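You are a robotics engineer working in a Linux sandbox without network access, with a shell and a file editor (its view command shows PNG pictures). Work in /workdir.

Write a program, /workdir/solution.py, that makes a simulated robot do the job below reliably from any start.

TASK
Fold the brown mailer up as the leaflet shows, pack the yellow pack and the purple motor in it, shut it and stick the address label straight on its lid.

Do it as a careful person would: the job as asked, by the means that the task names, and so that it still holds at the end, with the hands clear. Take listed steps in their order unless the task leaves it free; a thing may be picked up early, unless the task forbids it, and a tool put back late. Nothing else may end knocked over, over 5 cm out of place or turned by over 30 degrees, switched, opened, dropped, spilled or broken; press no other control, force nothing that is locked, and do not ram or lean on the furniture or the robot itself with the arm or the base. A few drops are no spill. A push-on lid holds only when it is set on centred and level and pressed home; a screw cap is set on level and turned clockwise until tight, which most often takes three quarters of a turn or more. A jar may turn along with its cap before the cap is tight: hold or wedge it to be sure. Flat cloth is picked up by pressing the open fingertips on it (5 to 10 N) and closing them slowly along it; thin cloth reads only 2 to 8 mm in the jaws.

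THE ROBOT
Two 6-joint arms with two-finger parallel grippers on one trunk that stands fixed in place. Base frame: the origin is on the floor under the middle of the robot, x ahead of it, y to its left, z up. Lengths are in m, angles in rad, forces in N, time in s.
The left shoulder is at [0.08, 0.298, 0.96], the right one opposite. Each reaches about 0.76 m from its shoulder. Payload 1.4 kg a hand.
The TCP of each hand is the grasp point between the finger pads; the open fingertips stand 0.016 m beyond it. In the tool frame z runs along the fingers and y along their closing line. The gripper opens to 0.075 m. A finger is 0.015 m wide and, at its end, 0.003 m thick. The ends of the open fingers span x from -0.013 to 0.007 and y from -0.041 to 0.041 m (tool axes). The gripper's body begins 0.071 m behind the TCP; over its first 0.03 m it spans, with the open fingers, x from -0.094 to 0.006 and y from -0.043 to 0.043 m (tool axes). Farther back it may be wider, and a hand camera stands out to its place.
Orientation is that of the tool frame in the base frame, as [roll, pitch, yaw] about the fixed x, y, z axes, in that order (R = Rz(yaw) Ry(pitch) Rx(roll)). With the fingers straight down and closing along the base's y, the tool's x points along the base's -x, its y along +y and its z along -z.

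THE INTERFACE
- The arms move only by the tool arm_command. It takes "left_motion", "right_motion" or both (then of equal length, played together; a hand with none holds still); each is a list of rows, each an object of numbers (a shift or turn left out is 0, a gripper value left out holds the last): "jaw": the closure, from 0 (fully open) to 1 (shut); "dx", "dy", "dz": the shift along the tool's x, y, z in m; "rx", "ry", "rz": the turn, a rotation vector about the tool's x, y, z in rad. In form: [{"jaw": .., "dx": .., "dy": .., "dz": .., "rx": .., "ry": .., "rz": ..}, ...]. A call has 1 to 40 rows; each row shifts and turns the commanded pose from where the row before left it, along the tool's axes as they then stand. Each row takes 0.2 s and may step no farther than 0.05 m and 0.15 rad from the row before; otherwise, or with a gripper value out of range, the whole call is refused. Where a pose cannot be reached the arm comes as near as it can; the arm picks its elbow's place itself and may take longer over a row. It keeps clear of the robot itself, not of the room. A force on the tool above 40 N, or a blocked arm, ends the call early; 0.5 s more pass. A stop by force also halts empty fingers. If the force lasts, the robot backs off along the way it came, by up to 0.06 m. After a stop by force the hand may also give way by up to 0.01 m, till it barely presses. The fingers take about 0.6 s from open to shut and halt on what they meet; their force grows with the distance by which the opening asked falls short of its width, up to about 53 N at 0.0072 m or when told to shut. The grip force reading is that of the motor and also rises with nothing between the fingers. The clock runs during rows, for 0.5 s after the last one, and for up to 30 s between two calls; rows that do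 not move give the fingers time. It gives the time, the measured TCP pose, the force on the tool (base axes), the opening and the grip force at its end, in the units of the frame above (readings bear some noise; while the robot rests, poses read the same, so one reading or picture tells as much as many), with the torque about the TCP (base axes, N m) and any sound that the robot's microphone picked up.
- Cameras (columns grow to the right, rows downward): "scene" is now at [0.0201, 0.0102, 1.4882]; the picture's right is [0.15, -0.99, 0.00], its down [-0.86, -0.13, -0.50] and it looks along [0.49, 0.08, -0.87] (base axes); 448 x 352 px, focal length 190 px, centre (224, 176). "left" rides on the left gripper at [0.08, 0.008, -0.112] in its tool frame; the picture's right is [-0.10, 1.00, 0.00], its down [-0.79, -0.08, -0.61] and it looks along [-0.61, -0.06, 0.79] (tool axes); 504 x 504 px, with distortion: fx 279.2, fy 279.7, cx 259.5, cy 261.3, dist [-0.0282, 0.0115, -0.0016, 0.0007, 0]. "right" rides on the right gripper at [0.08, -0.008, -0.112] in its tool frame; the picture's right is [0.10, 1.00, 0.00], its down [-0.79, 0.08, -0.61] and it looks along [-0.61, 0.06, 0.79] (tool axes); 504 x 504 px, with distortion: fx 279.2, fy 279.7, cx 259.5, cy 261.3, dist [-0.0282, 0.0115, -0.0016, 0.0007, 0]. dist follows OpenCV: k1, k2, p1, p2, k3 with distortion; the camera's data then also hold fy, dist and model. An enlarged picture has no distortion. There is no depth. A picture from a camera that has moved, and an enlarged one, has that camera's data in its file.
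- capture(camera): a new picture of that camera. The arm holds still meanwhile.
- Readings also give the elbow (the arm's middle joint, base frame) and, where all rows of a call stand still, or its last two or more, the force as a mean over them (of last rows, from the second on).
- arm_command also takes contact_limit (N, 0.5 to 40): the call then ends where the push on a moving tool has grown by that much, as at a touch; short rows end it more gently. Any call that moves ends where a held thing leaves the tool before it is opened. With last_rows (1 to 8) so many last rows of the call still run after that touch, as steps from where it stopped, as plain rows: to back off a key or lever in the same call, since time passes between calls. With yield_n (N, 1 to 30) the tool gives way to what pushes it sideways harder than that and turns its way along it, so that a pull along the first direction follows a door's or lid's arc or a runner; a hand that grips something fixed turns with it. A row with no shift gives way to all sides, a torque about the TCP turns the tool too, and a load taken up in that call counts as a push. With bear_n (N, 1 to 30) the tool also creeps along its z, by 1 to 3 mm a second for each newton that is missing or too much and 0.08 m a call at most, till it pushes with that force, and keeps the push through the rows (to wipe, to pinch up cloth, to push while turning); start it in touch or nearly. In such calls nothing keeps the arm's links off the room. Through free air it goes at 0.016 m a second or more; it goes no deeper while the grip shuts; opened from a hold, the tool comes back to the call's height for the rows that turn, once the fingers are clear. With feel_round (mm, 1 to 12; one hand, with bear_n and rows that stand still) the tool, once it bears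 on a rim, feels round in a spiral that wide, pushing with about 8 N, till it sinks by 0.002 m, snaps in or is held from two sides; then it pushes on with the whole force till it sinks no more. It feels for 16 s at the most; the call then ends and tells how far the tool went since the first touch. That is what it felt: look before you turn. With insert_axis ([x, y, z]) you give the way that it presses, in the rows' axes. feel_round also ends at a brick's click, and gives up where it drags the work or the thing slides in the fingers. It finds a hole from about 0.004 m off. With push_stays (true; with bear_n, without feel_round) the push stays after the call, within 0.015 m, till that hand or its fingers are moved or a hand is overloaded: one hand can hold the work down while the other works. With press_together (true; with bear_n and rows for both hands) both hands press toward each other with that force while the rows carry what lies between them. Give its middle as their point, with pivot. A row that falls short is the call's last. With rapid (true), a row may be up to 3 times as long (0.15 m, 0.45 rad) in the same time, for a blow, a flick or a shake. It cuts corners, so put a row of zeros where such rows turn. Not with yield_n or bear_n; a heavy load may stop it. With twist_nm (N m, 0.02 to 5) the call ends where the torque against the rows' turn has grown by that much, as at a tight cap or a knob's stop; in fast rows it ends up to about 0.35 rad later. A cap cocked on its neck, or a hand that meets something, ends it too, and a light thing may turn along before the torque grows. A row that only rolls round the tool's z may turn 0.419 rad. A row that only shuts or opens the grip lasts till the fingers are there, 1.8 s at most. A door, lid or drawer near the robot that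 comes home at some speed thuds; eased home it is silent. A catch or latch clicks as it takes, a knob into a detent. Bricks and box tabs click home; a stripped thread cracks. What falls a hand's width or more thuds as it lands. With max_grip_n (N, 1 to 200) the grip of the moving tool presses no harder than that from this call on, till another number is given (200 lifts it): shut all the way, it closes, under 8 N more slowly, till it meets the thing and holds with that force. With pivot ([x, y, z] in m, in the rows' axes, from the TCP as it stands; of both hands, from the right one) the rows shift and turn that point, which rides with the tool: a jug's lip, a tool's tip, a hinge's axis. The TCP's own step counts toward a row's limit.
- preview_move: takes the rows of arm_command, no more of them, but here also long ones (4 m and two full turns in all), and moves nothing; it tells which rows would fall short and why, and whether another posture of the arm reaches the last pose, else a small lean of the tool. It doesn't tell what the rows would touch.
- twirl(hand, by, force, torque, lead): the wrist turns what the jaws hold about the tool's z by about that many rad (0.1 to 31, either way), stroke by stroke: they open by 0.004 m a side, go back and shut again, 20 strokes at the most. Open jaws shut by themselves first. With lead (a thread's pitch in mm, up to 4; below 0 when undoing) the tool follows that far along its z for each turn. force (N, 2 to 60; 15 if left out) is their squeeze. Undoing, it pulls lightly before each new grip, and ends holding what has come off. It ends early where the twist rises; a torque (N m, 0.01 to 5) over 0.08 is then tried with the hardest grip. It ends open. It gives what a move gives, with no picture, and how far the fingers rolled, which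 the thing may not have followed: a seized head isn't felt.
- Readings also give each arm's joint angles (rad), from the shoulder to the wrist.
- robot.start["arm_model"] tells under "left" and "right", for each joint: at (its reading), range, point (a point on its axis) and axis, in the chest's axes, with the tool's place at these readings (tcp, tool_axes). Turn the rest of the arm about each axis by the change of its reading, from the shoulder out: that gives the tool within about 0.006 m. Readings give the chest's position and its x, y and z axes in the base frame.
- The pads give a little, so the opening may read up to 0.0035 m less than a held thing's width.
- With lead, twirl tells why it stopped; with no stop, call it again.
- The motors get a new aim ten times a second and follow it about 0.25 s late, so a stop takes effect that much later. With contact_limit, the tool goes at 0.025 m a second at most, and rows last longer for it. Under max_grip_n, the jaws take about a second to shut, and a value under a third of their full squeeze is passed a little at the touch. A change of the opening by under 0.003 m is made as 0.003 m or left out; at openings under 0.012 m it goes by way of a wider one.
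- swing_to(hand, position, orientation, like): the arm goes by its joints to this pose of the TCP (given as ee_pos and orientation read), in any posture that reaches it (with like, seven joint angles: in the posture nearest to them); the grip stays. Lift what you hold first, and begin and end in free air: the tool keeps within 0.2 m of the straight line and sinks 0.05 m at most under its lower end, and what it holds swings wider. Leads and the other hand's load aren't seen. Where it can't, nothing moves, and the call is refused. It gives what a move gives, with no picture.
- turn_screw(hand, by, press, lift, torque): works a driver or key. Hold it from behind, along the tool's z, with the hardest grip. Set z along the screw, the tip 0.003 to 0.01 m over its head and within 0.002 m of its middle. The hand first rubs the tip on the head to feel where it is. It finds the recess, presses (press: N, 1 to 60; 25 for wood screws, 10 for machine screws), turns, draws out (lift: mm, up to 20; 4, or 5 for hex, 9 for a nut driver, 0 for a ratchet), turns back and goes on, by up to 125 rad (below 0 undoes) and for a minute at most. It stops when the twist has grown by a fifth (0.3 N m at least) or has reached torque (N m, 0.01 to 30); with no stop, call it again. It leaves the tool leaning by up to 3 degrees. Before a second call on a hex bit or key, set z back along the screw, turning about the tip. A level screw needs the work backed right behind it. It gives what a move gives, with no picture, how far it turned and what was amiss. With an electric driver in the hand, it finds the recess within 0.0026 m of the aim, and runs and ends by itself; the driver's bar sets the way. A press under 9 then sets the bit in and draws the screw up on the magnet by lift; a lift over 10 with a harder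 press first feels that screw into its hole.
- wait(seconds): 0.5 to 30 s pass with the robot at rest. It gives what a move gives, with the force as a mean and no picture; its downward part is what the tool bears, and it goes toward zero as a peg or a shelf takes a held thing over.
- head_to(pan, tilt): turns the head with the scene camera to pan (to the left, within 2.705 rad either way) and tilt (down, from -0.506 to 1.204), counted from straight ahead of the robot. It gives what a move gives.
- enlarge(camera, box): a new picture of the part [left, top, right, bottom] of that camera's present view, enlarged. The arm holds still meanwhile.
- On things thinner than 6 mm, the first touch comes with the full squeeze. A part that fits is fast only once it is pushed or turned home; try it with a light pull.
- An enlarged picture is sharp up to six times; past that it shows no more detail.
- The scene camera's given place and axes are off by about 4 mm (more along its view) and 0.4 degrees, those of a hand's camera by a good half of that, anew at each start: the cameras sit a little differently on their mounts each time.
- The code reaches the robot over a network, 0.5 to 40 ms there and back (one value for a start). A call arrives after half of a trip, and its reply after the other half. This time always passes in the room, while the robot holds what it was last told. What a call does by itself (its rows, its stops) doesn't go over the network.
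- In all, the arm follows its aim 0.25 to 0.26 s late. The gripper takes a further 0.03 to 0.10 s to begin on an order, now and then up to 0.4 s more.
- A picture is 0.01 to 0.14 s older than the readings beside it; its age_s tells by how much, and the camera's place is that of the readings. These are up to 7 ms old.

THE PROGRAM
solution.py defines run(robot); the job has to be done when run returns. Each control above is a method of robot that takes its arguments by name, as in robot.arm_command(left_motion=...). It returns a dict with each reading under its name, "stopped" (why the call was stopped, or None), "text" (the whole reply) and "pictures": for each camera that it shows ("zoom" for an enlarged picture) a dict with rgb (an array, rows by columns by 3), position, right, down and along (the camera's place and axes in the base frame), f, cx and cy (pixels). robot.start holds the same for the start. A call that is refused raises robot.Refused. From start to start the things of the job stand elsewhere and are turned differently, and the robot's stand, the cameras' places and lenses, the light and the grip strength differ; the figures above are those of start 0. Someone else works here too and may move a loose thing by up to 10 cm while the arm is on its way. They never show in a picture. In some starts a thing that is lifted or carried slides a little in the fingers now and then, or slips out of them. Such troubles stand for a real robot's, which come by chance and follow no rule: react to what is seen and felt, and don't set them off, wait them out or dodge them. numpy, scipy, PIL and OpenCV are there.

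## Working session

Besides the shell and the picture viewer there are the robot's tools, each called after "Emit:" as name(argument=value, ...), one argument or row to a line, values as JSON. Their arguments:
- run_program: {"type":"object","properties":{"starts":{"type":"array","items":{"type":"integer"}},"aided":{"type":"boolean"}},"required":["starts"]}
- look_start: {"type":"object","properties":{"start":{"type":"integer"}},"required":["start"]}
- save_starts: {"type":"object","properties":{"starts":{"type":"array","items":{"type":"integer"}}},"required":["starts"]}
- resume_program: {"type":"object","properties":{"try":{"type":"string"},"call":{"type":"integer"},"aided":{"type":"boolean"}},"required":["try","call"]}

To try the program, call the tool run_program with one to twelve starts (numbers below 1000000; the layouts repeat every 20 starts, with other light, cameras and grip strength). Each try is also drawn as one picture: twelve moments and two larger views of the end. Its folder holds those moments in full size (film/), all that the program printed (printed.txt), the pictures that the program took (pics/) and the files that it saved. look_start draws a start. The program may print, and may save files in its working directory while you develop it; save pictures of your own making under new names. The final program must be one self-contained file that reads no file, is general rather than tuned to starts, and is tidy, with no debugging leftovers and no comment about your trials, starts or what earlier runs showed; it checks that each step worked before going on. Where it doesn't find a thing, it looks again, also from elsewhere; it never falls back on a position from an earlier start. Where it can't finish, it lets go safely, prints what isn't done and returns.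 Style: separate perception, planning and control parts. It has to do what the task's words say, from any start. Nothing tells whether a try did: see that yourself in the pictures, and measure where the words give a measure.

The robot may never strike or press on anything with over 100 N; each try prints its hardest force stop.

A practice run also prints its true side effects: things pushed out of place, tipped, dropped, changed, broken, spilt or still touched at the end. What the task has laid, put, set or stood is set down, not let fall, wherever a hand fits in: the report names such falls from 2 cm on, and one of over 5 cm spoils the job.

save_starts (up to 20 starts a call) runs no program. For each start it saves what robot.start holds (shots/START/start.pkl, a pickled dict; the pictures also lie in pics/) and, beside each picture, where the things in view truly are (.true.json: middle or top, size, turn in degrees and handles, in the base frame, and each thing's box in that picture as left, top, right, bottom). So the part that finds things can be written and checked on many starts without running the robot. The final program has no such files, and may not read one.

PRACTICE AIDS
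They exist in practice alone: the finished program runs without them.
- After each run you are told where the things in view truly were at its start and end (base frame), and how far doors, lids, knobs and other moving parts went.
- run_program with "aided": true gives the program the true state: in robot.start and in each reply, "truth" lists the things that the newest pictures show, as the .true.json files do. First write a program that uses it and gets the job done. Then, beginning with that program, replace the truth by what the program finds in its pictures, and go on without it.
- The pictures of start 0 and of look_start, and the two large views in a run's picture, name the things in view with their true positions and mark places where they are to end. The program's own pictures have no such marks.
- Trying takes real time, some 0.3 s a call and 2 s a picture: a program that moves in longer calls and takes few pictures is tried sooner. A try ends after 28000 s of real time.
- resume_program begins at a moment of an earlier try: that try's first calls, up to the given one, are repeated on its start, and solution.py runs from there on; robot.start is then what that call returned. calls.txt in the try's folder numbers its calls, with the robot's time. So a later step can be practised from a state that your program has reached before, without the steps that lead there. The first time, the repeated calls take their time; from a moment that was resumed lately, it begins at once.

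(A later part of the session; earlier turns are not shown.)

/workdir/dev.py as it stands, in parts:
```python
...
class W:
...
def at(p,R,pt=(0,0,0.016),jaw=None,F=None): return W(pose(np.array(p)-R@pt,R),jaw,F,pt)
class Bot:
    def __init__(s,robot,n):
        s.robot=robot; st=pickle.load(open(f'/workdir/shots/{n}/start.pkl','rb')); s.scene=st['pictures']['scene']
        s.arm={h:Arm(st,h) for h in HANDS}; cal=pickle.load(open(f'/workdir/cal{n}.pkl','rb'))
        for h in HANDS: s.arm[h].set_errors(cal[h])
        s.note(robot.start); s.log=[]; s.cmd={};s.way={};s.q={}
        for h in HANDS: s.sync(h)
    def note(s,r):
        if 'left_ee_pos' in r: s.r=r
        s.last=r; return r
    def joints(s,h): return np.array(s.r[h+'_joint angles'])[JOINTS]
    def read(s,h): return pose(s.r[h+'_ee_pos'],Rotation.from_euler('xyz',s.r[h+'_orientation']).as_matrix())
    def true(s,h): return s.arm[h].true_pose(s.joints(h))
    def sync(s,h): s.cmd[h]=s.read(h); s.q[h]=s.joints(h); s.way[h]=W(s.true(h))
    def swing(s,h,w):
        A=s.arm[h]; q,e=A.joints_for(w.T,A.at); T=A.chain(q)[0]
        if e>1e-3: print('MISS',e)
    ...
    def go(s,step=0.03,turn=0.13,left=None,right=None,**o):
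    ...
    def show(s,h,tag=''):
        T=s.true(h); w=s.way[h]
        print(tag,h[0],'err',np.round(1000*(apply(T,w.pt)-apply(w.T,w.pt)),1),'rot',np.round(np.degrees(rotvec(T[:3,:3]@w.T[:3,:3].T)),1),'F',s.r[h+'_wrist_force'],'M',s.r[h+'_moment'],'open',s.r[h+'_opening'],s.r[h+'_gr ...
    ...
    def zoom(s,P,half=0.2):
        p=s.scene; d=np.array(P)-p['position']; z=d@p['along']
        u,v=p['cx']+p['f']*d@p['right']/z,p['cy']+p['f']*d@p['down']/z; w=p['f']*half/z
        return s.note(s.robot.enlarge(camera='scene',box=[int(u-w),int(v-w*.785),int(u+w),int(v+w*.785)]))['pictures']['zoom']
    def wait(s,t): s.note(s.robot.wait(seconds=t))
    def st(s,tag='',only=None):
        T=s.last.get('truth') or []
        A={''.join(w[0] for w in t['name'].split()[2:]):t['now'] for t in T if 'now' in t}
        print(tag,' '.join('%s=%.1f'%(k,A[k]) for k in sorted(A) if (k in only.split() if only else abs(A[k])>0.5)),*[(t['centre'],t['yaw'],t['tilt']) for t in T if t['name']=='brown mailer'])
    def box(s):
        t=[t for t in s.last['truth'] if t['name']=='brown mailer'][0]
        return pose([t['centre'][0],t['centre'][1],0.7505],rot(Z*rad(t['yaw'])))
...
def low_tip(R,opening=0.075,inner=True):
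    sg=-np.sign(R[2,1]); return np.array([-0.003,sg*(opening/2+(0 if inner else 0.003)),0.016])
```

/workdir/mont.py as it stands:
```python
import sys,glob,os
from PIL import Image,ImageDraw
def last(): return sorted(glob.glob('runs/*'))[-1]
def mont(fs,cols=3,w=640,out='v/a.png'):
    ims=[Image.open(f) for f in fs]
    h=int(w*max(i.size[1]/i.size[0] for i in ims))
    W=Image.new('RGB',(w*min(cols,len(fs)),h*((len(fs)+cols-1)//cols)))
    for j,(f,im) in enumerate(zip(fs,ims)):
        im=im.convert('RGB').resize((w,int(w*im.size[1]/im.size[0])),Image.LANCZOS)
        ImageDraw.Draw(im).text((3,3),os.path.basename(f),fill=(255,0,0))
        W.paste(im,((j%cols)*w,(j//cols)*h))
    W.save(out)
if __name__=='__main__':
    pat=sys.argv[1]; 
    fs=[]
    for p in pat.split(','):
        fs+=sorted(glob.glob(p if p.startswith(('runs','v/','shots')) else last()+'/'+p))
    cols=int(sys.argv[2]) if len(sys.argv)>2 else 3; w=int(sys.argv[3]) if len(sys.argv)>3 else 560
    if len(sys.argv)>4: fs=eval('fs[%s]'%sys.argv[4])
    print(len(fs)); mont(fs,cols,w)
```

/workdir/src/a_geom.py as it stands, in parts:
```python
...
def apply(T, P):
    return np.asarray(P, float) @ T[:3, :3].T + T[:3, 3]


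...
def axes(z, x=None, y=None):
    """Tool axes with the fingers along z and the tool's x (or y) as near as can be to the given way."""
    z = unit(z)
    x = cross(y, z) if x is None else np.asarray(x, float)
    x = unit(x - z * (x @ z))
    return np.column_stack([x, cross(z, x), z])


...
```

Emit:
run_program(
  starts=[3],
  aided=true,
)

```text
start 3: the program ran to its end; ended at 97 s after 33 calls; force stops 0; side effects: motor mailer is still touched; motor mailer left side is still touched; picture: runs/016_start3/film.png
truly, at the start (base frame, m): brown mailer middle [0.415, -0.01, 0.75], turned -90.0 degrees; yellow pack middle [0.58, 0.354, 0.762], turned -41.0 degrees; brown mailer inside top [0.419, -0.01, 0.752], turned -90.0 degrees; purple motor middle [0.569, 0.187, 0.767], turned 68.0 degrees; address label middle [0.418, -0.325, 0.824], turned -90.0 degrees; brown mailer left inner wall middle [0.415, 0.177, 0.75], turned to -0.0 degrees (shut 90.0, open 0.0); brown mailer left wall top middle [0.415, 0.142, 0.75], turned to -0.0 degrees (shut 90.0, open 0.0); brown mailer right front ear middle [0.332, -0.113, 0.75], turned to -0.0 degrees (shut 90.0, open 0.0); brown mailer left front ear middle [0.332, 0.093, 0.75], turned to -0.0 degrees (shut 90.0, open 0.0); brown mailer left outer wall middle [0.415, 0.106, 0.75], turned to -0.0 degrees (shut 90.0, open 0.0); brown mailer right wall top middle [0.415, -0.162, 0.75], turned to -0.0 degrees (shut 90.0, open 0.0); brown mailer right outer wall middle [0.415, -0.126, 0.75], turned to 0.0 degrees (shut 90.0, open 0.0); brown mailer right inner wall middle [0.415, -0.197, 0.75], turned to -0.0 degrees (shut 90.0, open 0.0); brown mailer front wall middle [0.331, -0.01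, 0.75], turned to 0.0 degrees (shut 90.0, open 0.0); brown mailer left back ear middle [0.498, 0.093, 0.75], turned to 0.0 degrees (shut 90.0, open 0.0); brown mailer right back ear middle [0.498, -0.113, 0.75], turned to 0.0 degrees (shut 90.0, open 0.0)
truly, at the end (base frame, m): brown mailer middle [0.416, -0.012, 0.75], turned -90.0 degrees; brown mailer inside top [0.42, -0.012, 0.752], turned -90.0 degrees; purple motor middle [0.569, 0.187, 0.767], turned 68.0 degrees; address label middle [0.418, -0.325, 0.824], turned -90.0 degrees; brown mailer left wall top middle [0.416, 0.086, 0.817], turned to 1.2 degrees (shut 90.0, open 0.0); brown mailer left outer wall middle [0.416, 0.079, 0.782], turned to 77.7 degrees (shut 90.0, open 0.0); brown mailer left inner wall middle [0.416, 0.084, 0.852], turned to 16.6 degrees (shut 90.0, open 0.0); brown mailer front wall middle [0.332, -0.012, 0.75], turned to 0.0 degrees (shut 90.0, open 0.0); brown mailer left front ear middle [0.333, 0.091, 0.75], turned to 0.0 degrees (shut 90.0, open 0.0); brown mailer right outer wall middle [0.416, -0.128, 0.75], turned to 0.0 degrees (shut 90.0, open 0.0); brown mailer right front ear middle [0.334, -0.114, 0.75], turned to 0.0 degrees (shut 90.0, open 0.0); parcel board middle [0.49, -0.01, 0.744], turned -90.0 degrees; brown mailer back wall middle [0.5, -0.011, 0.75], turned to -0.0 degrees (shut 90.0, open 0.0); brown mailer left back ear middle [0.498, 0.091, 0.75], turned to 0.0 degrees (shut 90.0, open 0.0); brown mailer right wall top middle [0.416, -0.163, 0.75], turned to -0.0 degrees (shut 90.0, open 0.0); brown mailer right back ear middle [0.499, -0.114, 0.75], turned to 0.0 degrees (shut 90.0, open 0.0)
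truly, parts that move: brown mailer left inner wall turns from 90 (shut) to 0 (open) degrees: -0 at the start, -0 to 29.8 on the way, 16.6 at the end; brown mailer left wall top turns from 90 (shut) to 0 (open) degrees: -0 at the start, -1.5 to 13.2 on the way, 1.2 at the end; brown mailer right front ear turns from 90 (shut) to 0 (open) degrees: -0 at the start, -0 to -0 on the way, 0 at the end; brown mailer left front ear turns from 90 (shut) to 0 (open) degrees: -0 at the start, -0 to -0 on the way, 0 at the end; brown mailer left outer wall turns from 90 (shut) to 0 (open) degrees: -0 at the start, -0 to 123.2 on the way, 77.7 at the end; brown mailer right wall top turns from 90 (shut) to 0 (open) degrees: -0 at the start, -0 to -0 on the way, -0 at the end; brown mailer right outer wall turns from 90 (shut) to 0 (open) degrees: 0 at the start, 0 to 0 on the way, 0 at the end; brown mailer right inner wall turns from 90 (shut) to 0 (open) degrees: -0 at the start, -0 to -0 on the way, -0 at the end
.5, 0.6] M [-0.05, 0.0, 0.04] open 0.0 37.1
under liw=25.1 low=6.7 lwt=5.7 ([0.416, -0.011, 0.75], -90.0, 0)
 l err [ 1.   4.4 -1.6] rot [ 0.5 -0.   0.1] F [0.8, 1.1, 0.4] M [-0.06, -0.01, -0.02] open 0.0 37.5
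under liw=28.7 low=9.6 lwt=7.7 ([0.416, -0.011, 0.75], -90.0, 0)
 l err [-0.3  2.9 -2.4] rot [0.3 0.2 0.1] F [0.9, 2.2, -0.2] M [-0.02, 0.0, 0.0] open 0.0 36.7
under liw=29.8 low=11.7 lwt=8.4 ([0.416, -0.011, 0.75], -90.0, 0)
30 l err [-0.4  3.6 -5.3] rot [ 0.8  0.1 -0. ] F [0.4, 1.5, -1.0] M [-0.04, -0.08, -0.03] open 0.0 37.4
     liw=21.2 low=26.0 lwt=5.1 ([0.416, -0.011, 0.75], -90.0, 0)
 l err [-1.   1.4 -0.5] rot [0.7 0.2 0. ] F [-0.3, 0.5, 0.8] M [-0.02, 0.0, 0.02] open 0.0 37.5
   back liw=26.1 low=18.2 lwt=6.2 ([0.416, -0.011, 0.75], -90.0, 0)
   5s liw=26.3 low=18.0 lwt=6.2 ([0.416, -0.011, 0.75], -90.0, 0)
60 l err [-0.1  5.3 -7.4] rot [1.1 0.2 0.1] F [-0.2, 2.3, -1.2] M [-0.03, 0.0, -0.06] open 0.0 37.1
     liw=16.6 low=49.0 lwt=1.1 ([0.416, -0.011, 0.75], -90.0, 0)
 l err [-0.9  1.5  1.8] rot [ 0.3 -0.2 -0. ] F [-1.0, 0.6, 2.3] M [0.02, 0.03, 0.06] open 0.0 36.7
   back liw=21.4 low=22.2 lwt=3.2 ([0.416, -0.011, 0.75], -90.0, 0)
   5s liw=21.4 low=22.2 lwt=3.2 ([0.416, -0.011, 0.75], -90.0, 0)
90 l err [-0.7  4.8 -4.1] rot [0.7 0.3 0.3] F [1.2, 1.1, 0.1] M [-0.01, -0.02, -0.03] open 0.0 37.9
     liw=16.6 low=82.3 lwt=1.2 ([0.416, -0.011, 0.75], -90.0, 0)
 l err [ 0.1  0.1 -0.8] rot [ 0.1 -0.3 -0.1] F [-0.1, -0.6, 0.3] M [0.02, 0.02, 0.04] open 0.0 37.4
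   back liw=16.6 low=40.0 lwt=1.2 ([0.416, -0.011, 0.75], -90.0, 0)
   5s liw=16.6 low=40.0 lwt=1.2 ([0.416, -0.011, 0.75], -90.0, 0)
110 l err [ 1.8  2.5 -0.7] rot [ 0.2 -0.2  0.2] F [0.0, 2.1, 1.3] M [-0.01, 0.04, -0.04] open 0.0 37.1
     liw=16.6 low=104.1 lwt=1.2 ([0.416, -0.011, 0.75], -90.0, 0)
 l err [-1.2  1.4 -0.2] rot [0.5 0.1 0.1] F [-0.9, -1.2, 0.1] M [0.05, 0.02, 0.04] open 0.0 37.3
   back liw=16.6 low=59.3 lwt=1.2 ([0.416, -0.011, 0.75], -90.0, 0)
   5s liw=16.6 low=59.3 lwt=1.2 ([0.416, -0.011, 0.75], -90.0, 0)
130 l err [2.  2.9 1.8] rot [-0.2 -0.2  0.3] F [-0.5, 1.5, 1.2] M [0.01, -0.01, -0.01] open 0.0 37.3
     liw=16.6 low=123.2 lwt=1.2 ([0.416, -0.011, 0.75], -90.0, 0)
 l err [-2.1 -0.4 -2.8] rot [-0.   0.1 -0.1] F [-0.2, 0.6, -1.4] M [-0.04, -0.05, -0.03] open 0.0 37.4
   back liw=16.6 low=77.9 lwt=1.2 ([0.416, -0.012, 0.75], -90.0, 0)
   5s liw=16.6 low=77.7 lwt=1.2 ([0.416, -0.012, 0.75], -90.0, 0)
30s liw=16.6 low=77.7 lwt=1.2 ([0.416, -0.012, 0.75], -90.0, 0)
```

```bash
cd /workdir && cat > last.sh <<'E'
#!/bin/bash
d=$(ls -d /workdir/runs/* | tail -1); cat $d/printed.txt | cut -c1-${1:-220}
E
chmod +x last.sh; ./last.sh | head -24
```

```text
15 l err [-1.3 -3.1 -4.1] rot [-0.6 -0.2 -0.6] F [1.9, 10.0, 0.5] M [0.28, -0.05, -0.05] open 0.0749 0.2
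     liw=4.2 lwt=3.8 ([0.415, -0.01, 0.75], -90.0, 0)
30 l err [-1.1  1.4 -9.3] rot [ 0.5 -0.2 -0.6] F [1.4, 7.6, -0.3] M [0.23, -0.02, -0.04] open 0.0749 0.3
     liw=9.0 lwt=8.5 ([0.415, -0.01, 0.75], -90.0, 0)
45 l err [ -0.3   9.  -16.1] rot [ 2.7 -0.5 -0.7] F [1.4, 7.2, 1.2] M [0.18, 0.0, -0.05] open 0.0749 0.1
     liw=12.4 lwt=11.9 ([0.415, -0.01, 0.75], -90.0, 0)
60 l err [ -0.9  21.4 -24.1] rot [ 6.1 -0.3 -0.6] F [0.3, 5.7, 1.4] M [0.26, -0.03, -0.07] open 0.0749 0.3
     liw=13.7 lwt=13.2 ([0.415, -0.011, 0.75], -90.0, 0)
75 l err [ -1.2  36.4 -31.3] rot [ 9.9 -0.1 -0.1] F [-0.4, 7.7, 2.0] M [0.31, -0.04, -0.05] open 0.0749 0.2
     liw=13.9 lwt=13.1 ([0.415, -0.011, 0.75], -90.0, 0)
released liw=14.5 lwt=-1.5 ([0.415, -0.011, 0.75], -90.0, 0)
released liw=14.5 lwt=-1.5 ([0.415, -0.011, 0.75], -90.0, 0)
 l err [ 1.   5.7 -1.8] rot [0.6 0.1 0.3] F [0.3, 2.5, 0.6] M [-0.05, 0.0, 0.04] open 0.0 37.1
under liw=25.1 low=6.7 lwt=5.7 ([0.416, -0.011, 0.75], -90.0, 0)
 l err [ 1.   4.4 -1.6] rot [ 0.5 -0.   0.1] F [0.8, 1.1, 0.4] M [-0.06, -0.01, -0.02] open 0.0 37.5
under liw=28.7 low=9.6 lwt=7.7 ([0.416, -0.011, 0.75], -90.0, 0)
 l err [-0.3  2.9 -2.4] rot [0.3 0.2 0.1] F [0.9, 2.2, -0.2] M [-0.02, 0.0, 0.0] open 0.0 36.7
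under liw=29.8 low=11.7 lwt=8.4 ([0.416, -0.011, 0.75], -90.0, 0)
30 l err [-0.4  3.6 -5.3] rot [ 0.8  0.1 -0. ] F [0.4, 1.5, -1.0] M [-0.04, -0.08, -0.03] open 0.0 37.4
     liw=21.2 low=26.0 lwt=5.1 ([0.416, -0.011, 0.75], -90.0, 0)
 l err [-1.   1.4 -0.5] rot [0.7 0.2 0. ] F [-0.3, 0.5, 0.8] M [-0.02, 0.0, 0.02] open 0.0 37.5
   back liw=26.1 low=18.2 lwt=6.2 ([0.416, -0.011, 0.75], -90.0, 0)
   5s liw=26.3 low=18.0 lwt=6.2 ([0.416, -0.011, 0.75], -90.0, 0)
60 l err [-0.1  5.3 -7.4] rot [1.1 0.2 0.1] F [-0.2, 2.3, -1.2] M [-0.03, 0.0, -0.06] open 0.0 37.1
```

```bash
cd /workdir && tail -5 runs/016_start3/calls.txt && cat > solution.py <<'E'
exec(open('/workdir/dev.py').read())
def run(robot):
    b=Bot(robot,3); B=b.box(); P=lambda u,v,z: apply(B,[u,v,z]); c=P(0,0,0)
    tl=lambda a: axes([0,-np.sin(rad(a)),-np.cos(rad(a))],x=-X)
    RR=axes([0.1,0.8,-0.55],y=[-0.1,1,0]); v=-0.025
    R=tl(58); tip=np.array([-0.003,0,0.016])
    def sw(a,r=0.057,R=R): a=rad(a); return at(P(-0.083-r*np.cos(a)-0.003*np.sin(a),v,r*np.sin(a)-0.003*np.cos(a)),R,tip)
    for a in (70,60,50,40):
        b.go(left=[sw(a,R=tl(70))],step=0.01); b.st(a)
    b.wait(10); b.st('10s')
    b.go(left=[sw(a) for a in range(50,121,10)],step=0.01); b.st()
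    b.go(left=[sw(a,R=tl(30)) for a in (130,)],step=0.01); b.st()
    b.go(right=[at(P(0.075,v,0.02),RR),at(P(0.075,v,0.0015),RR,F=[0,0,-5])])
    b.go(left=[sw(a,R=tl(20)) for a in (140,150)],step=0.01); b.st(); b.show('left'); b.zoom(c,0.25)
    b.wait(20); b.st('20s held')
    b.go(right=[at(P(0.075,v,0.0015),RR,F=[0,0,-15])])
    b.go(left=[sw(a,R=tl(40)) for a in (140,130,120,110)]+[sw(a,R=tl(60)) for a in (100,90)],step=0.01); b.st()
    for a in (80,70,60,50,40):
        b.go(left=[sw(a,R=tl(70))],step=0.01); b.st(a)
    b.wait(10); b.st('10s'); b.zoom(c,0.25)
E
```

```text
29 61.4 s arm_command
30 66.9 s wait
31 66.9 s capture
32 66.9 s enlarge
33 97.5 s wait
```

Emit:
resume_program(
  try="016_start3",
  call=32,
  aided=true,
)

```text
start 3: the program ran to its end; ended at 126 s after 20 calls; force stops 0; side effects: motor mailer is still touched; picture: runs/017_start3/film.png
truly, at the start (base frame, m): brown mailer middle [0.415, -0.01, 0.75], turned -90.0 degrees; yellow pack middle [0.58, 0.354, 0.762], turned -41.0 degrees; brown mailer inside top [0.419, -0.01, 0.752], turned -90.0 degrees; purple motor middle [0.569, 0.187, 0.767], turned 68.0 degrees; address label middle [0.418, -0.325, 0.824], turned -90.0 degrees; brown mailer left inner wall middle [0.415, 0.177, 0.75], turned to -0.0 degrees (shut 90.0, open 0.0); brown mailer left wall top middle [0.415, 0.142, 0.75], turned to -0.0 degrees (shut 90.0, open 0.0); brown mailer right front ear middle [0.332, -0.113, 0.75], turned to -0.0 degrees (shut 90.0, open 0.0); brown mailer left front ear middle [0.332, 0.093, 0.75], turned to -0.0 degrees (shut 90.0, open 0.0); brown mailer left outer wall middle [0.415, 0.106, 0.75], turned to -0.0 degrees (shut 90.0, open 0.0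); brown mailer right wall top middle [0.415, -0.162, 0.75], turned to -0.0 degrees (shut 90.0, open 0.0); brown mailer right outer wall middle [0.415, -0.126, 0.75], turned to 0.0 degrees (shut 90.0, open 0.0); brown mailer right inner wall middle [0.415, -0.197, 0.75], turned to -0.0 degrees (shut 90.0, open 0.0); brown mailer front wall middle [0.331, -0.01, 0.75], turned to 0.0 degrees (shut 90.0, open 0.0); brown mailer left back ear middle [0.498, 0.093, 0.75], turned to 0.0 degrees (shut 90.0, open 0.0); brown mailer right back ear middle [0.498, -0.113, 0.75], turned to 0.0 degrees (shut 90.0, open 0.0)
truly, at the end (base frame, m): brown mailer middle [0.393, -0.062, 0.75], turned -84.0 degrees; yellow pack middle [0.58, 0.353, 0.762], turned -41.0 degrees; brown mailer inside top [0.397, -0.062, 0.752], turned -84.0 degrees; purple motor middle [0.569, 0.187, 0.767], turned 68.0 degrees; address label middle [0.423, -0.342, 0.824], turned -83.0 degrees; brown mailer front wall middle [0.31, -0.071, 0.75], turned to 0.3 degrees (shut 90.0, open 0.0); brown mailer left wall top middle [0.381, 0.049, 0.812], turned to 0.7 degrees (shut 90.0, open 0.0); brown mailer left inner wall middle [0.381, 0.056, 0.847], turned to 15.9 degrees (shut 90.0, open 0.0); brown mailer left outer wall middle [0.383, 0.034, 0.78], turned to 64.8 degrees (shut 90.0, open 0.0); brown mailer right outer wall middle [0.405, -0.178, 0.75], turned to 0.1 degrees (shut 90.0, open 0.0); brown mailer right front ear middle [0.322, -0.173, 0.751], turned to 0.2 degrees (shut 90.0, open 0.0); brown mailer back wall middle [0.477, -0.053, 0.75], turned to -0.0 degrees (shut 90.0, open 0.0); brown mailer left back ear middle [0.464, 0.048, 0.75], turned to 0.1 degrees (shut 90.0, open 0.0);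 brown mailer right wall top middle [0.409, -0.213, 0.75], turned to 0.1 degrees (shut 90.0, open 0.0); brown mailer right back ear middle [0.486, -0.156, 0.75], turned to 0.2 degrees (shut 90.0, open 0.0); brown mailer left front ear middle [0.3, 0.031, 0.75], turned to 0.1 degrees (shut 90.0, open 0.0)
truly, parts that move: brown mailer left inner wall turns from 90 (shut) to 0 (open) degrees: -0 at the start, -0 to 29.8 on the way, 15.9 at the end; brown mailer left wall top turns from 90 (shut) to 0 (open) degrees: -0 at the start, -1.5 to 13.2 on the way, 0.7 at the end; brown mailer right front ear turns from 90 (shut) to 0 (open) degrees: -0 at the start, -0 to 0.2 on the way, 0.2 at the end; brown mailer left front ear turns from 90 (shut) to 0 (open) degrees: -0 at the start, -0 to 0.1 on the way, 0.1 at the end; brown mailer left outer wall turns from 90 (shut) to 0 (open) degrees: -0 at the start, -0 to 124 on the way, 64.8 at the end; brown mailer right wall top turns from 90 (shut) to 0 (open) degrees: -0 at the start, -0 to 0.1 on the way, 0.1 at the end; brown mailer right outer wall turns from 90 (shut) to 0 (open) degrees: 0 at the start, 0 to 0.1 on the way, 0.1 at the end; brown mailer right inner wall turns from 90 (shut) to 0 (open) degrees: -0 at the start, -0 to -0 on the way, -0 at the end
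70 liw=16.6 low=72.4 lwt=1.2 ([0.416, -0.012, 0.75], -90.0, 0)
60 liw=16.6 low=62.9 lwt=1.2 ([0.416, -0.012, 0.75], -90.0, 0)
50 liw=16.6 low=60.2 lwt=1.2 ([0.416, -0.012, 0.75], -90.0, 0)
40 liw=16.6 low=60.2 lwt=1.2 ([0.416, -0.012, 0.75], -90.0, 0)
10s liw=16.6 low=60.2 lwt=1.2 ([0.416, -0.012, 0.75], -90.0, 0)
 liw=16.6 low=113.9 lwt=1.2 ([0.416, -0.012, 0.75], -90.0, 0)
 liw=16.6 low=124.0 lwt=1.2 ([0.416, -0.012, 0.75], -90.0, 0)
 liw=15.9 low=87.6 lwt=0.7 ([0.393, -0.061, 0.75], -84.0, 0)
 l err [0.5 3.1 2.9] rot [0.  0.  0.1] F [-1.8, 0.9, 0.5] M [-0.02, 0.01, 0.01] open 0.0 37.2
20s held liw=15.9 low=87.1 lwt=0.7 ([0.393, -0.061, 0.75], -84.0, 0)
 liw=15.9 low=64.8 lwt=0.7 ([0.393, -0.062, 0.75], -84.0, 0)
80 liw=15.9 low=64.8 lwt=0.7 ([0.393, -0.062, 0.75], -84.0, 0)
70 liw=15.9 low=64.8 lwt=0.7 ([0.393, -0.062, 0.75], -84.0, 0)
60 liw=15.9 low=64.8 lwt=0.7 ([0.393, -0.062, 0.75], -84.0, 0)
50 liw=15.9 low=64.8 lwt=0.7 ([0.393, -0.062, 0.75], -84.0, 0)
40 liw=15.9 low=64.8 lwt=0.7 ([0.393, -0.062, 0.75], -84.0, 0)
10s liw=15.9 low=64.8 lwt=0.7 ([0.393, -0.062, 0.75], -84.0, 0)
```

```bash
cd /workdir
cat > solution.py <<'E'
exec(open('/workdir/dev.py').read())
def run(robot):
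    b=Bot(robot,3); B=b.box(); P=lambda u,v,z: apply(B,[u,v,z]); c=P(0,0,0)
    tl=lambda a: axes([0,-np.sin(rad(a)),-np.cos(rad(a))],x=-X)
    RR=axes([0.1,0.8,-0.55],y=[-0.1,1,0]); v=-0.01
    tip=np.array([-0.003,0,0.016])
    def sw(a,r=0.055): 
        R=tl(np.interp(a,[60,100,150],[65,55,15])); a=rad(a); return at(P(-0.083-r*np.cos(a)-0.003*np.sin(a),v,r*np.sin(a)-0.003*np.cos(a)),R,tip)
    b.go(left=[sw(70),sw(50)],step=0.01); b.st()
    b.go(right=[at(P(0.01,v,0.02),RR),at(P(0.075,v,0.02),RR),at(P(0.075,v,0.0015),RR),at(P(0.075,v,0.0015),RR,F=[0,0,-18])])
    for top,hold in ((130,0),(130,0),(130,25),(150,0),(170,0),(185,0),(200,0),(200,20)):
        b.go(left=[sw(a) for a in range(70,top+1,10)],step=0.02); b.st(top,'low liw lwt'); b.show('left')
        if hold: b.wait(hold); b.st('  held','low')
        if top==185: b.zoom(c,0.25)
        b.go(left=[sw(a) for a in range(top,49,-10)],step=0.02); b.st('   back','low')
    b.wait(30); b.st('30s','low')
E
```

```text
(no output)
```

Emit:
resume_program(
  try="016_start3",
  call=32,
  aided=true,
)

```text
start 3: the program ran to its end; ended at 206 s after 22 calls; force stops 0; side effects: motor mailer is still touched; picture: runs/018_start3/film.png
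truly, at the start (base frame, m): brown mailer middle [0.415, -0.01, 0.75], turned -90.0 degrees; yellow pack middle [0.58, 0.354, 0.762], turned -41.0 degrees; brown mailer inside top [0.419, -0.01, 0.752], turned -90.0 degrees; purple motor middle [0.569, 0.187, 0.767], turned 68.0 degrees; address label middle [0.418, -0.325, 0.824], turned -90.0 degrees; brown mailer left inner wall middle [0.415, 0.177, 0.75], turned to -0.0 degrees (shut 90.0, open 0.0); brown mailer left wall top middle [0.415, 0.142, 0.75], turned to -0.0 degrees (shut 90.0, open 0.0); brown mailer right front ear middle [0.332, -0.113, 0.75], turned to -0.0 degrees (shut 90.0, open 0.0); brown mailer left front ear middle [0.332, 0.093, 0.75], turned to -0.0 degrees (shut 90.0, open 0.0); brown mailer left outer wall middle [0.415, 0.106, 0.75], turned to -0.0 degrees (shut 90.0, open 0.0); brown mailer right wall top middle [0.415, -0.162, 0.75], turned to -0.0 degrees (shut 90.0, open 0.0); brown mailer right outer wall middle [0.415, -0.126, 0.75], turned to 0.0 degrees (shut 90.0, open 0.0); brown mailer right inner wall middle [0.415, -0.197, 0.75], turned to -0.0 degrees (shut 90.0, open 0.0); brown mailer front wall middle [0.331, -0.01, 0.75], turned to 0.0 degrees (shut 90.0, open 0.0); brown mailer left back ear middle [0.498, 0.093, 0.75], turned to 0.0 degrees (shut 90.0, open 0.0); brown mailer right back ear middle [0.498, -0.113, 0.75], turned to 0.0 degrees (shut 90.0, open 0.0)
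truly, at the end (base frame, m): brown mailer middle [0.403, -0.065, 0.75], turned -84.0 degrees; brown mailer inside top [0.407, -0.064, 0.752], turned -84.0 degrees; purple motor middle [0.569, 0.185, 0.767], turned 68.0 degrees; address label middle [0.424, -0.345, 0.824], turned -83.0 degrees; brown mailer front wall middle [0.32, -0.074, 0.75], turned to 0.3 degrees (shut 90.0, open 0.0); brown mailer left wall top middle [0.39, 0.052, 0.81], turned to 1.2 degrees (shut 90.0, open 0.0); brown mailer left inner wall middle [0.389, 0.06, 0.844], turned to 16.2 degrees (shut 90.0, open 0.0); brown mailer left outer wall middle [0.392, 0.034, 0.779], turned to 60.2 degrees (shut 90.0, open 0.0); brown mailer right outer wall middle [0.415, -0.18, 0.75], turned to 0.2 degrees (shut 90.0, open 0.0); brown mailer right front ear middle [0.332, -0.175, 0.75], turned to 0.2 degrees (shut 90.0, open 0.0); brown mailer left back ear middle [0.474, 0.046, 0.75], turned to 0.1 degrees (shut 90.0, open 0.0); brown mailer back wall middle [0.486, -0.056, 0.75], turned to 0.0 degrees (shut 90.0, open 0.0); brown mailer right wall top middle [0.419, -0.216, 0.75], turned to 0.1 degrees (shut 90.0, open 0.0); brown mailer right back ear middle [0.496, -0.158, 0.75], turned to 0.1 degrees (shut 90.0, open 0.0); parcel board middle [0.49, -0.013, 0.744], turned -90.0 degrees; brown mailer left front ear middle [0.31, 0.029, 0.75], turned to 0.1 degrees (shut 90.0, open 0.0)
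truly, parts that move: brown mailer left inner wall turns from 90 (shut) to 0 (open) degrees: -0 at the start, -0 to 16.6 on the way, 16.2 at the end; brown mailer left wall top turns from 90 (shut) to 0 (open) degrees: -0 at the start, -0 to 1.2 on the way, 1.2 at the end; brown mailer right front ear turns from 90 (shut) to 0 (open) degrees: -0 at the start, -0 to 0.2 on the way, 0.2 at the end; brown mailer left front ear turns from 90 (shut) to 0 (open) degrees: -0 at the start, -0 to 0.1 on the way, 0.1 at the end; brown mailer left outer wall turns from 90 (shut) to 0 (open) degrees: -0 at the start, -0 to 98 on the way, 60.2 at the end; brown mailer right wall top turns from 90 (shut) to 0 (open) degrees: -0 at the start, -0 to 0.1 on the way, 0.1 at the end; brown mailer right outer wall turns from 90 (shut) to 0 (open) degrees: 0 at the start, 0 to 0.2 on the way, 0.2 at the end; brown mailer right inner wall turns from 90 (shut) to 0 (open) degrees: -0 at the start, -0 to -0 on the way, -0 at the end
 liw=16.6 low=60.2 lwt=1.2 ([0.416, -0.012, 0.75], -90.0, 0)
130 liw=16.3 low=75.8 lwt=1.0 ([0.403, -0.058, 0.75], -85.0, 0)
 l err [1.7 1.5 3.4] rot [-0.1 -0.3 -0.1] F [-2.9, 1.1, -0.6] M [-0.04, -0.01, 0.0] open 0.0 37.1
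   back low=60.2 ([0.403, -0.059, 0.75], -85.0, 0)
130 liw=16.3 low=74.7 lwt=1.0 ([0.403, -0.059, 0.75], -85.0, 0)
 l err [0.4 1.7 3.1] rot [-0.2 -0.3 -0. ] F [-2.9, 0.9, 0.0] M [-0.01, -0.01, -0.01] open 0.0 37.6
   back low=60.2 ([0.403, -0.059, 0.75], -85.0, 0)
130 liw=16.3 low=74.0 lwt=0.9 ([0.403, -0.059, 0.75], -85.0, 0)
 l err [2.  2.3 2.5] rot [-0.1 -0.4  0. ] F [-3.1, 1.8, 0.0] M [-0.04, -0.01, -0.02] open 0.0 37.2
  held low=72.7 ([0.403, -0.06, 0.75], -85.0, 0)
   back low=60.2 ([0.403, -0.06, 0.75], -85.0, 0)
150 liw=16.2 low=89.3 lwt=0.6 ([0.403, -0.061, 0.75], -85.0, 0)
 l err [3.7 3.3 4. ] rot [ 0.1 -0.5 -0. ] F [-4.7, 1.8, 0.9] M [-0.03, -0.06, -0.03] open 0.0 37.7
   back low=60.2 ([0.403, -0.061, 0.75], -85.0, 0)
170 liw=16.1 low=94.3 lwt=0.6 ([0.403, -0.061, 0.75], -85.0, 0)
 l err [2.7 5.3 5.1] rot [ 0.6 -0.2  0.3] F [-0.4, 1.3, 1.3] M [0.01, 0.01, -0.01] open 0.0 37.2
   back low=60.2 ([0.403, -0.061, 0.75], -85.0, 0)
185 liw=16.0 low=95.8 lwt=0.7 ([0.403, -0.061, 0.75], -85.0, 0)
 l err [3.5 6.8 6.1] rot [ 0.7 -0.3  0.4] F [-1.2, 1.3, 0.3] M [-0.01, 0.02, -0.03] open 0.0 36.7
   back low=60.2 ([0.403, -0.062, 0.75], -85.0, 0)
200 liw=16.0 low=97.8 lwt=0.9 ([0.403, -0.062, 0.75], -84.0, 0)
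 l err [ 5.7  5.4 13.8] rot [ 0.4 -0.4  0.5] F [-0.4, 2.0, 5.6] M [0.03, 0.05, 0.0] open 0.0 36.8
   back low=60.2 ([0.403, -0.062, 0.75], -84.0, 0)
200 liw=16.2 low=98.0 lwt=1.2 ([0.403, -0.062, 0.75], -84.0, 0)
 l err [ 4.7  4.6 14. ] rot [ 0.5 -0.1  0.4] F [0.6, 2.6, 8.3] M [0.07, 0.07, 0.02] open 0.0 37.3
  held low=97.7 ([0.403, -0.063, 0.75], -84.0, 0)
   back low=60.2 ([0.403, -0.063, 0.75], -84.0, 0)
30s low=60.2 ([0.403, -0.065, 0.75], -84.0, 0)
```

```bash
cd /workdir && ./last.sh | head -12
```

```text
 liw=16.6 low=60.2 lwt=1.2 ([0.416, -0.012, 0.75], -90.0, 0)
130 liw=16.3 low=75.8 lwt=1.0 ([0.403, -0.058, 0.75], -85.0, 0)
 l err [1.7 1.5 3.4] rot [-0.1 -0.3 -0.1] F [-2.9, 1.1, -0.6] M [-0.04, -0.01, 0.0] open 0.0 37.1
   back low=60.2 ([0.403, -0.059, 0.75], -85.0, 0)
130 liw=16.3 low=74.7 lwt=1.0 ([0.403, -0.059, 0.75], -85.0, 0)
 l err [0.4 1.7 3.1] rot [-0.2 -0.3 -0. ] F [-2.9, 0.9, 0.0] M [-0.01, -0.01, -0.01] open 0.0 37.6
   back low=60.2 ([0.403, -0.059, 0.75], -85.0, 0)
130 liw=16.3 low=74.0 lwt=0.9 ([0.403, -0.059, 0.75], -85.0, 0)
 l err [2.  2.3 2.5] rot [-0.1 -0.4  0. ] F [-3.1, 1.8, 0.0] M [-0.04, -0.01, -0.02] open 0.0 37.2
  held low=72.7 ([0.403, -0.06, 0.75], -85.0, 0)
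   back low=60.2 ([0.403, -0.06, 0.75], -85.0, 0)
150 liw=16.2 low=89.3 lwt=0.6 ([0.403, -0.061, 0.75], -85.0, 0)
```

```bash
cd /workdir
python3 - <<'E'
s=open('/workdir/dev.py').read()
s=s.replace("""        for h in HANDS: s.sync(h)
    def note(s,r):
""","""        for h in HANDS: s.sync(h)
        s.n=0; s.id=n
        if robot.start['t']>0:
            import glob
            f=sorted(glob.glob('/workdir/runs/*/mark_%d_%.2f.pkl'%(n,robot.start['t'])))[-1]; s.cmd,s.q,w,s.n,s.r=pickle.load(open(f,'rb')); s.way={h:W(*w[h]) for h in w}
    def mark(s,tag=''):
        print('MARK',tag,s.n); pickle.dump((s.cmd,s.q,{h:(w.T,w.jaw,w.F,w.pt) for h,w in s.way.items()},s.n,{k:v for k,v in s.r.items() if k!='pictures'}),open('mark_%d_%.2f.pkl'%(s.id,s.last['t']),'wb'))
    def note(s,r):
        s.n=getattr(s,'n',0)+1
""")
open('/workdir/dev.py','w').write(s)
E
cat > solution.py <<'E'
exec(open('/workdir/dev.py').read())
def run(robot):
    b=Bot(robot,3); B=b.box(); P=lambda u,v,z: apply(B,[u,v,z]); c=P(0,0,0)
    tl=lambda a: axes([0,-np.sin(rad(a)),-np.cos(rad(a))],x=-X)
    RR=axes([0.1,0.8,-0.55],y=[-0.1,1,0]); RL=tl(45)
    pt=low_tip(RL); v=-0.025
    b.go(right=[at(P(0.0,v,0.08),RR,jaw=1),at(P(0.0,v,0.002),RR)],left=[at(P(-0.23,v,0.06),RL,pt,jaw=0),at(P(-0.226,v,0.002),RL,pt)])
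    b.zoom(c,0.25)
    b.go(right=[at(P(0.0,v,0.0015),RR,F=[0,0,-18])],left=[at(P(-0.226,v,0.0005),RL,pt,F=[0,0,-1])])
    b.go(left=[at(P(-0.218,v,0.0005),RL,pt,F=[0,0,-1]),at(P(-0.218,v,0.0005),RL,pt,F=[0,-10,-1])])
    def arc(a,F=10,u0=-0.1515,r=0.0667,R=RL,pt=pt,t=2.5): a=rad(a); return at(P(u0-r*np.cos(a),v,r*np.sin(a)),R,pt,F=[0,-F*np.cos(a)-t*np.sin(a),-F*np.sin(a)+t*np.cos(a)])
    for a in (15,30,45,60):
        b.go(left=[arc(a)],step=0.006); b.show('left',a); b.st('    ')
    b.go(left=[arc(45,0,t=0),arc(45,0,r=0.085,t=0)]); b.st('released')
    R=tl(58); tip=np.array([-0.003,0,0.016])
    b.go(left=[at(P(-0.24,v,0.06),R,tip,jaw=1),at(P(-0.23,v,0.004),R,tip)]);b.st('released')
    b.go(left=[at(P(-0.14,v,0.003),R,tip)],step=0.02); b.show('left'); b.st('under')
    def sw(a,r=0.055): 
        R=tl(np.interp(a,[60,100,150],[60,55,15])); a=rad(a); return at(P(-0.083-r*np.cos(a)-0.003*np.sin(a),v,r*np.sin(a)-0.003*np.cos(a)),R,tip)
    b.go(left=[sw(a) for a in range(20,121,10)],step=0.02); b.st(120)
    b.go(left=[sw(a) for a in range(110,39,-10)],step=0.02); b.st('back')
    b.go(right=[at(P(0.0,v,0.0015),RR),at(P(0.0,v,0.02),RR),at(P(0.065,v,0.02),RR),at(P(0.065,v,0.0015),RR),at(P(0.065,v,0.0015),RR,F=[0,0,-18])])
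    b.mark()
    for top,hold in ((130,0),(130,0),(130,25),(150,0),(170,0),(180,0),(200,0),(200,20)):
        b.go(left=[sw(a) for a in range(60,top+1,10)],step=0.02); b.st(top,'low liw lwt'); b.show('left')
        if hold: b.wait(hold); b.st('  held','low')
        if top==180: b.zoom(c,0.25)
        b.go(left=[sw(a) for a in range(top,49,-10)],step=0.02); b.st('   back','low')
    b.wait(30); b.st('30s','low')
E
```

```text
(no output)
```

Emit:
run_program(
  starts=[3],
  aided=true,
)

```text
start 3: the program ran to its end; ended at 163 s after 34 calls; force stops 0; side effects: motor mailer is still touched; picture: runs/019_start3/film.png
truly, at the start (base frame, m): brown mailer middle [0.415, -0.01, 0.75], turned -90.0 degrees; yellow pack middle [0.58, 0.354, 0.762], turned -41.0 degrees; brown mailer inside top [0.419, -0.01, 0.752], turned -90.0 degrees; purple motor middle [0.569, 0.187, 0.767], turned 68.0 degrees; address label middle [0.418, -0.325, 0.824], turned -90.0 degrees; brown mailer left inner wall middle [0.415, 0.177, 0.75], turned to -0.0 degrees (shut 90.0, open 0.0); brown mailer left wall top middle [0.415, 0.142, 0.75], turned to -0.0 degrees (shut 90.0, open 0.0); brown mailer right front ear middle [0.332, -0.113, 0.75], turned to -0.0 degrees (shut 90.0, open 0.0); brown mailer left front ear middle [0.332, 0.093, 0.75], turned to -0.0 degrees (shut 90.0, open 0.0); brown mailer left outer wall middle [0.415, 0.106, 0.75], turned to -0.0 degrees (shut 90.0, open 0.0); brown mailer right wall top middle [0.415, -0.162, 0.75], turned to -0.0 degrees (shut 90.0, open 0.0); brown mailer right outer wall middle [0.415, -0.126, 0.75], turned to 0.0 degrees (shut 90.0, open 0.0); brown mailer right inner wall middle [0.415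, -0.197, 0.75], turned to -0.0 degrees (shut 90.0, open 0.0); brown mailer front wall middle [0.331, -0.01, 0.75], turned to 0.0 degrees (shut 90.0, open 0.0); brown mailer left back ear middle [0.498, 0.093, 0.75], turned to 0.0 degrees (shut 90.0, open 0.0); brown mailer right back ear middle [0.498, -0.113, 0.75], turned to 0.0 degrees (shut 90.0, open 0.0)
truly, at the end (base frame, m): brown mailer middle [0.39, -0.053, 0.75], turned -82.0 degrees; yellow pack middle [0.58, 0.352, 0.762], turned -41.0 degrees; brown mailer inside top [0.394, -0.053, 0.752], turned -82.0 degrees; purple motor middle [0.569, 0.186, 0.767], turned 68.0 degrees; address label middle [0.42, -0.333, 0.824], turned -88.0 degrees; brown mailer front wall middle [0.307, -0.064, 0.75], turned to 0.2 degrees (shut 90.0, open 0.0); brown mailer left wall top middle [0.374, 0.066, 0.808], turned to 1.1 degrees (shut 90.0, open 0.0); brown mailer left inner wall middle [0.373, 0.076, 0.842], turned to 15.4 degrees (shut 90.0, open 0.0); brown mailer left outer wall middle [0.377, 0.047, 0.778], turned to 57.6 degrees (shut 90.0, open 0.0); brown mailer right front ear middle [0.322, -0.166, 0.751], turned to 1.3 degrees (shut 90.0, open 0.0); brown mailer right outer wall middle [0.406, -0.168, 0.75], turned to 0.2 degrees (shut 90.0, open 0.0); brown mailer left back ear middle [0.459, 0.059, 0.75], turned to 0.2 degrees (shut 90.0, open 0.0); brown mailer back wall middle [0.474, -0.042, 0.75], turned to -0.0 degrees (shut 90.0, open 0.0); brown mailer left front ear middle [0.295, 0.038, 0.751], turned to 0.2 degrees (shut 90.0, open 0.0); brown mailer right wall top middle [0.41, -0.204, 0.751], turned to 1.7 degrees (shut 90.0, open 0.0); parcel board middle [0.49, -0.012, 0.744], turned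 -90.0 degrees
truly, parts that move: brown mailer left inner wall turns from 90 (shut) to 0 (open) degrees: -0 at the start, -0 to 38 on the way, 15.4 at the end; brown mailer left wall top turns from 90 (shut) to 0 (open) degrees: -0 at the start, -0.3 to 14.1 on the way, 1.1 at the end; brown mailer right front ear turns from 90 (shut) to 0 (open) degrees: -0 at the start, -0 to 1.3 on the way, 1.3 at the end; brown mailer left front ear turns from 90 (shut) to 0 (open) degrees: -0 at the start, -0 to 0.2 on the way, 0.2 at the end; brown mailer left outer wall turns from 90 (shut) to 0 (open) degrees: -0 at the start, -0 to 114.7 on the way, 57.6 at the end; brown mailer right wall top turns from 90 (shut) to 0 (open) degrees: -0 at the start, -0 to 2.3 on the way, 1.7 at the end; brown mailer right outer wall turns from 90 (shut) to 0 (open) degrees: 0 at the start, 0 to 0.2 on the way, 0.2 at the end; brown mailer right inner wall turns from 90 (shut) to 0 (open) degrees: -0 at the start, -0 to -0 on the way, -0 at the end
.8, 4.5] M [0.35, 0.0, -0.01] open 0.0749 0.0
     liw=24.9 lwt=14.1 ([0.415, -0.011, 0.75], -90.0, 0)
60 l err [-1.2  5.6 -6.9] rot [ 1.5  0.  -0.3] F [-1.7, 6.4, 5.8] M [0.35, 0.01, -0.04] open 0.0749 0.1
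     liw=38.0 lwt=11.5 ([0.415, -0.011, 0.75], -90.0, 0)
released liw=14.8 ([0.415, -0.011, 0.75], -90.0, 0)
released liw=14.8 ([0.415, -0.011, 0.75], -90.0, 0)
 l err [ 0.7  4.3 -2. ] rot [ 0.3 -0.2  0. ] F [1.4, 1.4, -1.1] M [-0.01, 0.0, 0.0] open 0.0 37.7
under liw=28.2 low=12.1 lwt=8.5 ([0.415, -0.011, 0.75], -90.0, 0)
120 liw=16.1 low=114.7 lwt=1.1 ([0.416, -0.011, 0.75], -90.0, 0)
back liw=16.1 low=55.6 lwt=1.1 ([0.416, -0.011, 0.75], -90.0, 0)
MARK  14
130 liw=15.9 low=82.5 lwt=1.0 ([0.39, -0.048, 0.75], -83.0, 0)
 l err [-1.3  3.6  1. ] rot [0.2 0.4 0.1] F [0.1, 0.2, -0.5] M [-0.01, 0.0, -0.02] open 0.0 37.8
   back low=55.6 ([0.39, -0.048, 0.75], -83.0, 0)
130 liw=15.7 low=81.5 lwt=0.9 ([0.39, -0.049, 0.75], -83.0, 0)
 l err [-1.7  4.2 -0.7] rot [0.2 0.2 0.1] F [0.0, 1.3, -1.6] M [-0.06, -0.03, 0.01] open 0.0 37.6
   back low=55.6 ([0.39, -0.049, 0.75], -83.0, 0)
130 liw=15.6 low=81.7 lwt=0.8 ([0.39, -0.049, 0.75], -83.0, 0)
 l err [-2.6  3.5  0.3] rot [-0.1  0.4  0.1] F [-1.1, 1.6, 0.5] M [-0.01, 0.01, 0.0] open 0.0 37.8
  held low=80.6 ([0.39, -0.05, 0.75], -83.0, 0)
   back low=55.6 ([0.39, -0.05, 0.75], -83.0, 0)
150 liw=15.5 low=94.7 lwt=0.7 ([0.39, -0.05, 0.75], -83.0, 0)
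 l err [-0.8  5.7  2.5] rot [ 0.5  0.2 -0.2] F [-2.3, 1.6, 0.5] M [-0.02, -0.03, 0.05] open 0.0 37.7
   back low=55.6 ([0.39, -0.05, 0.75], -83.0, 0)
170 liw=15.3 low=100.6 lwt=0.5 ([0.39, -0.05, 0.75], -83.0, 0)
 l err [-2.1 12.1  2.6] rot [1.7 0.7 0.2] F [-2.6, 3.6, 1.7] M [0.02, 0.01, -0.01] open 0.0 37.1
   back low=55.6 ([0.39, -0.05, 0.75], -83.0, 0)
180 liw=15.1 low=107.3 lwt=0.4 ([0.39, -0.051, 0.75], -83.0, 0)
 l err [-1.1 12.6  8.7] rot [1.8 0.4 0.3] F [-0.5, 4.5, 3.3] M [0.05, 0.03, -0.03] open 0.0 37.9
   back low=56.1 ([0.39, -0.051, 0.75], -83.0, 0)
200 liw=15.5 low=100.4 lwt=1.6 ([0.39, -0.051, 0.75], -83.0, 0)
 l err [-0.3 12.6 14.4] rot [1.9 0.4 0.4] F [0.4, 5.1, 9.3] M [0.06, -0.11, 0.03] open 0.0 37.3
   back low=57.2 ([0.39, -0.051, 0.75], -83.0, 0)
200 liw=15.4 low=100.5 lwt=1.2 ([0.39, -0.051, 0.75], -83.0, 0)
 l err [ 0.3 12.9 13.9] rot [1.6 0.8 0.4] F [-0.5, 4.9, 8.8] M [0.09, -0.02, 0.06] open 0.0 37.8
  held low=100.2 ([0.39, -0.052, 0.75], -83.0, 0)
   back low=57.6 ([0.39, -0.052, 0.75], -83.0, 0)
30s low=57.6 ([0.39, -0.053, 0.75], -82.0, 0)
```

```bash
cd /workdir && ./last.sh | head -22
```

```text
15 l err [-1.4 -4.7  2.8] rot [-1.7  0.2 -0.3] F [-0.2, 8.9, 2.2] M [0.44, -0.02, -0.01] open 0.0749 0.2
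     liw=7.5 lwt=7.0 ([0.415, -0.01, 0.75], -90.0, 0)
30 l err [-0.6 -3.  -0.7] rot [-1.7 -0.  -0.5] F [-0.2, 10.0, 2.3] M [0.36, -0.03, -0.03] open 0.0749 0.3
     liw=13.5 lwt=12.6 ([0.415, -0.01, 0.75], -90.0, 0)
45 l err [-0.3 -0.1 -3.1] rot [-0.2 -0.3 -0.5] F [-0.4, 7.8, 4.5] M [0.35, 0.0, -0.01] open 0.0749 0.0
     liw=24.9 lwt=14.1 ([0.415, -0.011, 0.75], -90.0, 0)
60 l err [-1.2  5.6 -6.9] rot [ 1.5  0.  -0.3] F [-1.7, 6.4, 5.8] M [0.35, 0.01, -0.04] open 0.0749 0.1
     liw=38.0 lwt=11.5 ([0.415, -0.011, 0.75], -90.0, 0)
released liw=14.8 ([0.415, -0.011, 0.75], -90.0, 0)
released liw=14.8 ([0.415, -0.011, 0.75], -90.0, 0)
 l err [ 0.7  4.3 -2. ] rot [ 0.3 -0.2  0. ] F [1.4, 1.4, -1.1] M [-0.01, 0.0, 0.0] open 0.0 37.7
under liw=28.2 low=12.1 lwt=8.5 ([0.415, -0.011, 0.75], -90.0, 0)
120 liw=16.1 low=114.7 lwt=1.1 ([0.416, -0.011, 0.75], -90.0, 0)
back liw=16.1 low=55.6 lwt=1.1 ([0.416, -0.011, 0.75], -90.0, 0)
MARK  14
130 liw=15.9 low=82.5 lwt=1.0 ([0.39, -0.048, 0.75], -83.0, 0)
 l err [-1.3  3.6  1. ] rot [0.2 0.4 0.1] F [0.1, 0.2, -0.5] M [-0.01, 0.0, -0.02] open 0.0 37.8
   back low=55.6 ([0.39, -0.048, 0.75], -83.0, 0)
130 liw=15.7 low=81.5 lwt=0.9 ([0.39, -0.049, 0.75], -83.0, 0)
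 l err [-1.7  4.2 -0.7] rot [0.2 0.2 0.1] F [0.0, 1.3, -1.6] M [-0.06, -0.03, 0.01] open 0.0 37.6
   back low=55.6 ([0.39, -0.049, 0.75], -83.0, 0)
130 liw=15.6 low=81.7 lwt=0.8 ([0.39, -0.049, 0.75], -83.0, 0)
```

```bash
cd /workdir && cat runs/019_start3/calls.txt | head -17 | tr '\n' ';'; ls runs/019_start3/film runs/019_start3/pics; python3 mont.py 'pics/*zoom.png,film/0[3-4]*.png' 2 640
```

```text
1 2.8 s arm_command;2 2.8 s enlarge;3 5.1 s arm_command;4 6.8 s arm_command;5 8.0 s arm_command;6 9.1 s arm_command;7 10.2 s arm_command;8 11.3 s arm_command;9 13.2 s arm_command;10 14.8 s arm_command;11 16.3 s arm_command;12 19.5 s arm_command;13 22.0 s arm_command;14 27.2 s arm_command;15 29.9 s arm_command;16 32.9 s arm_command;17 35.6 s arm_command;runs/019_start3/film:
00_0s.png
01_5s.png
02_16s.png
03_22s.png
04_33s.png
05_38s.png
06_73s.png
07_81s.png
08_98s.png
09_107s.png
10_163s.png
11_163s.png

runs/019_start3/pics:
000_left.json
000_left.png
000_right.json
000_right.png
000_scene.json
000_scene.png
002_zoom.json
002_zoom.png
038_zoom.json
038_zoom.png
4
```

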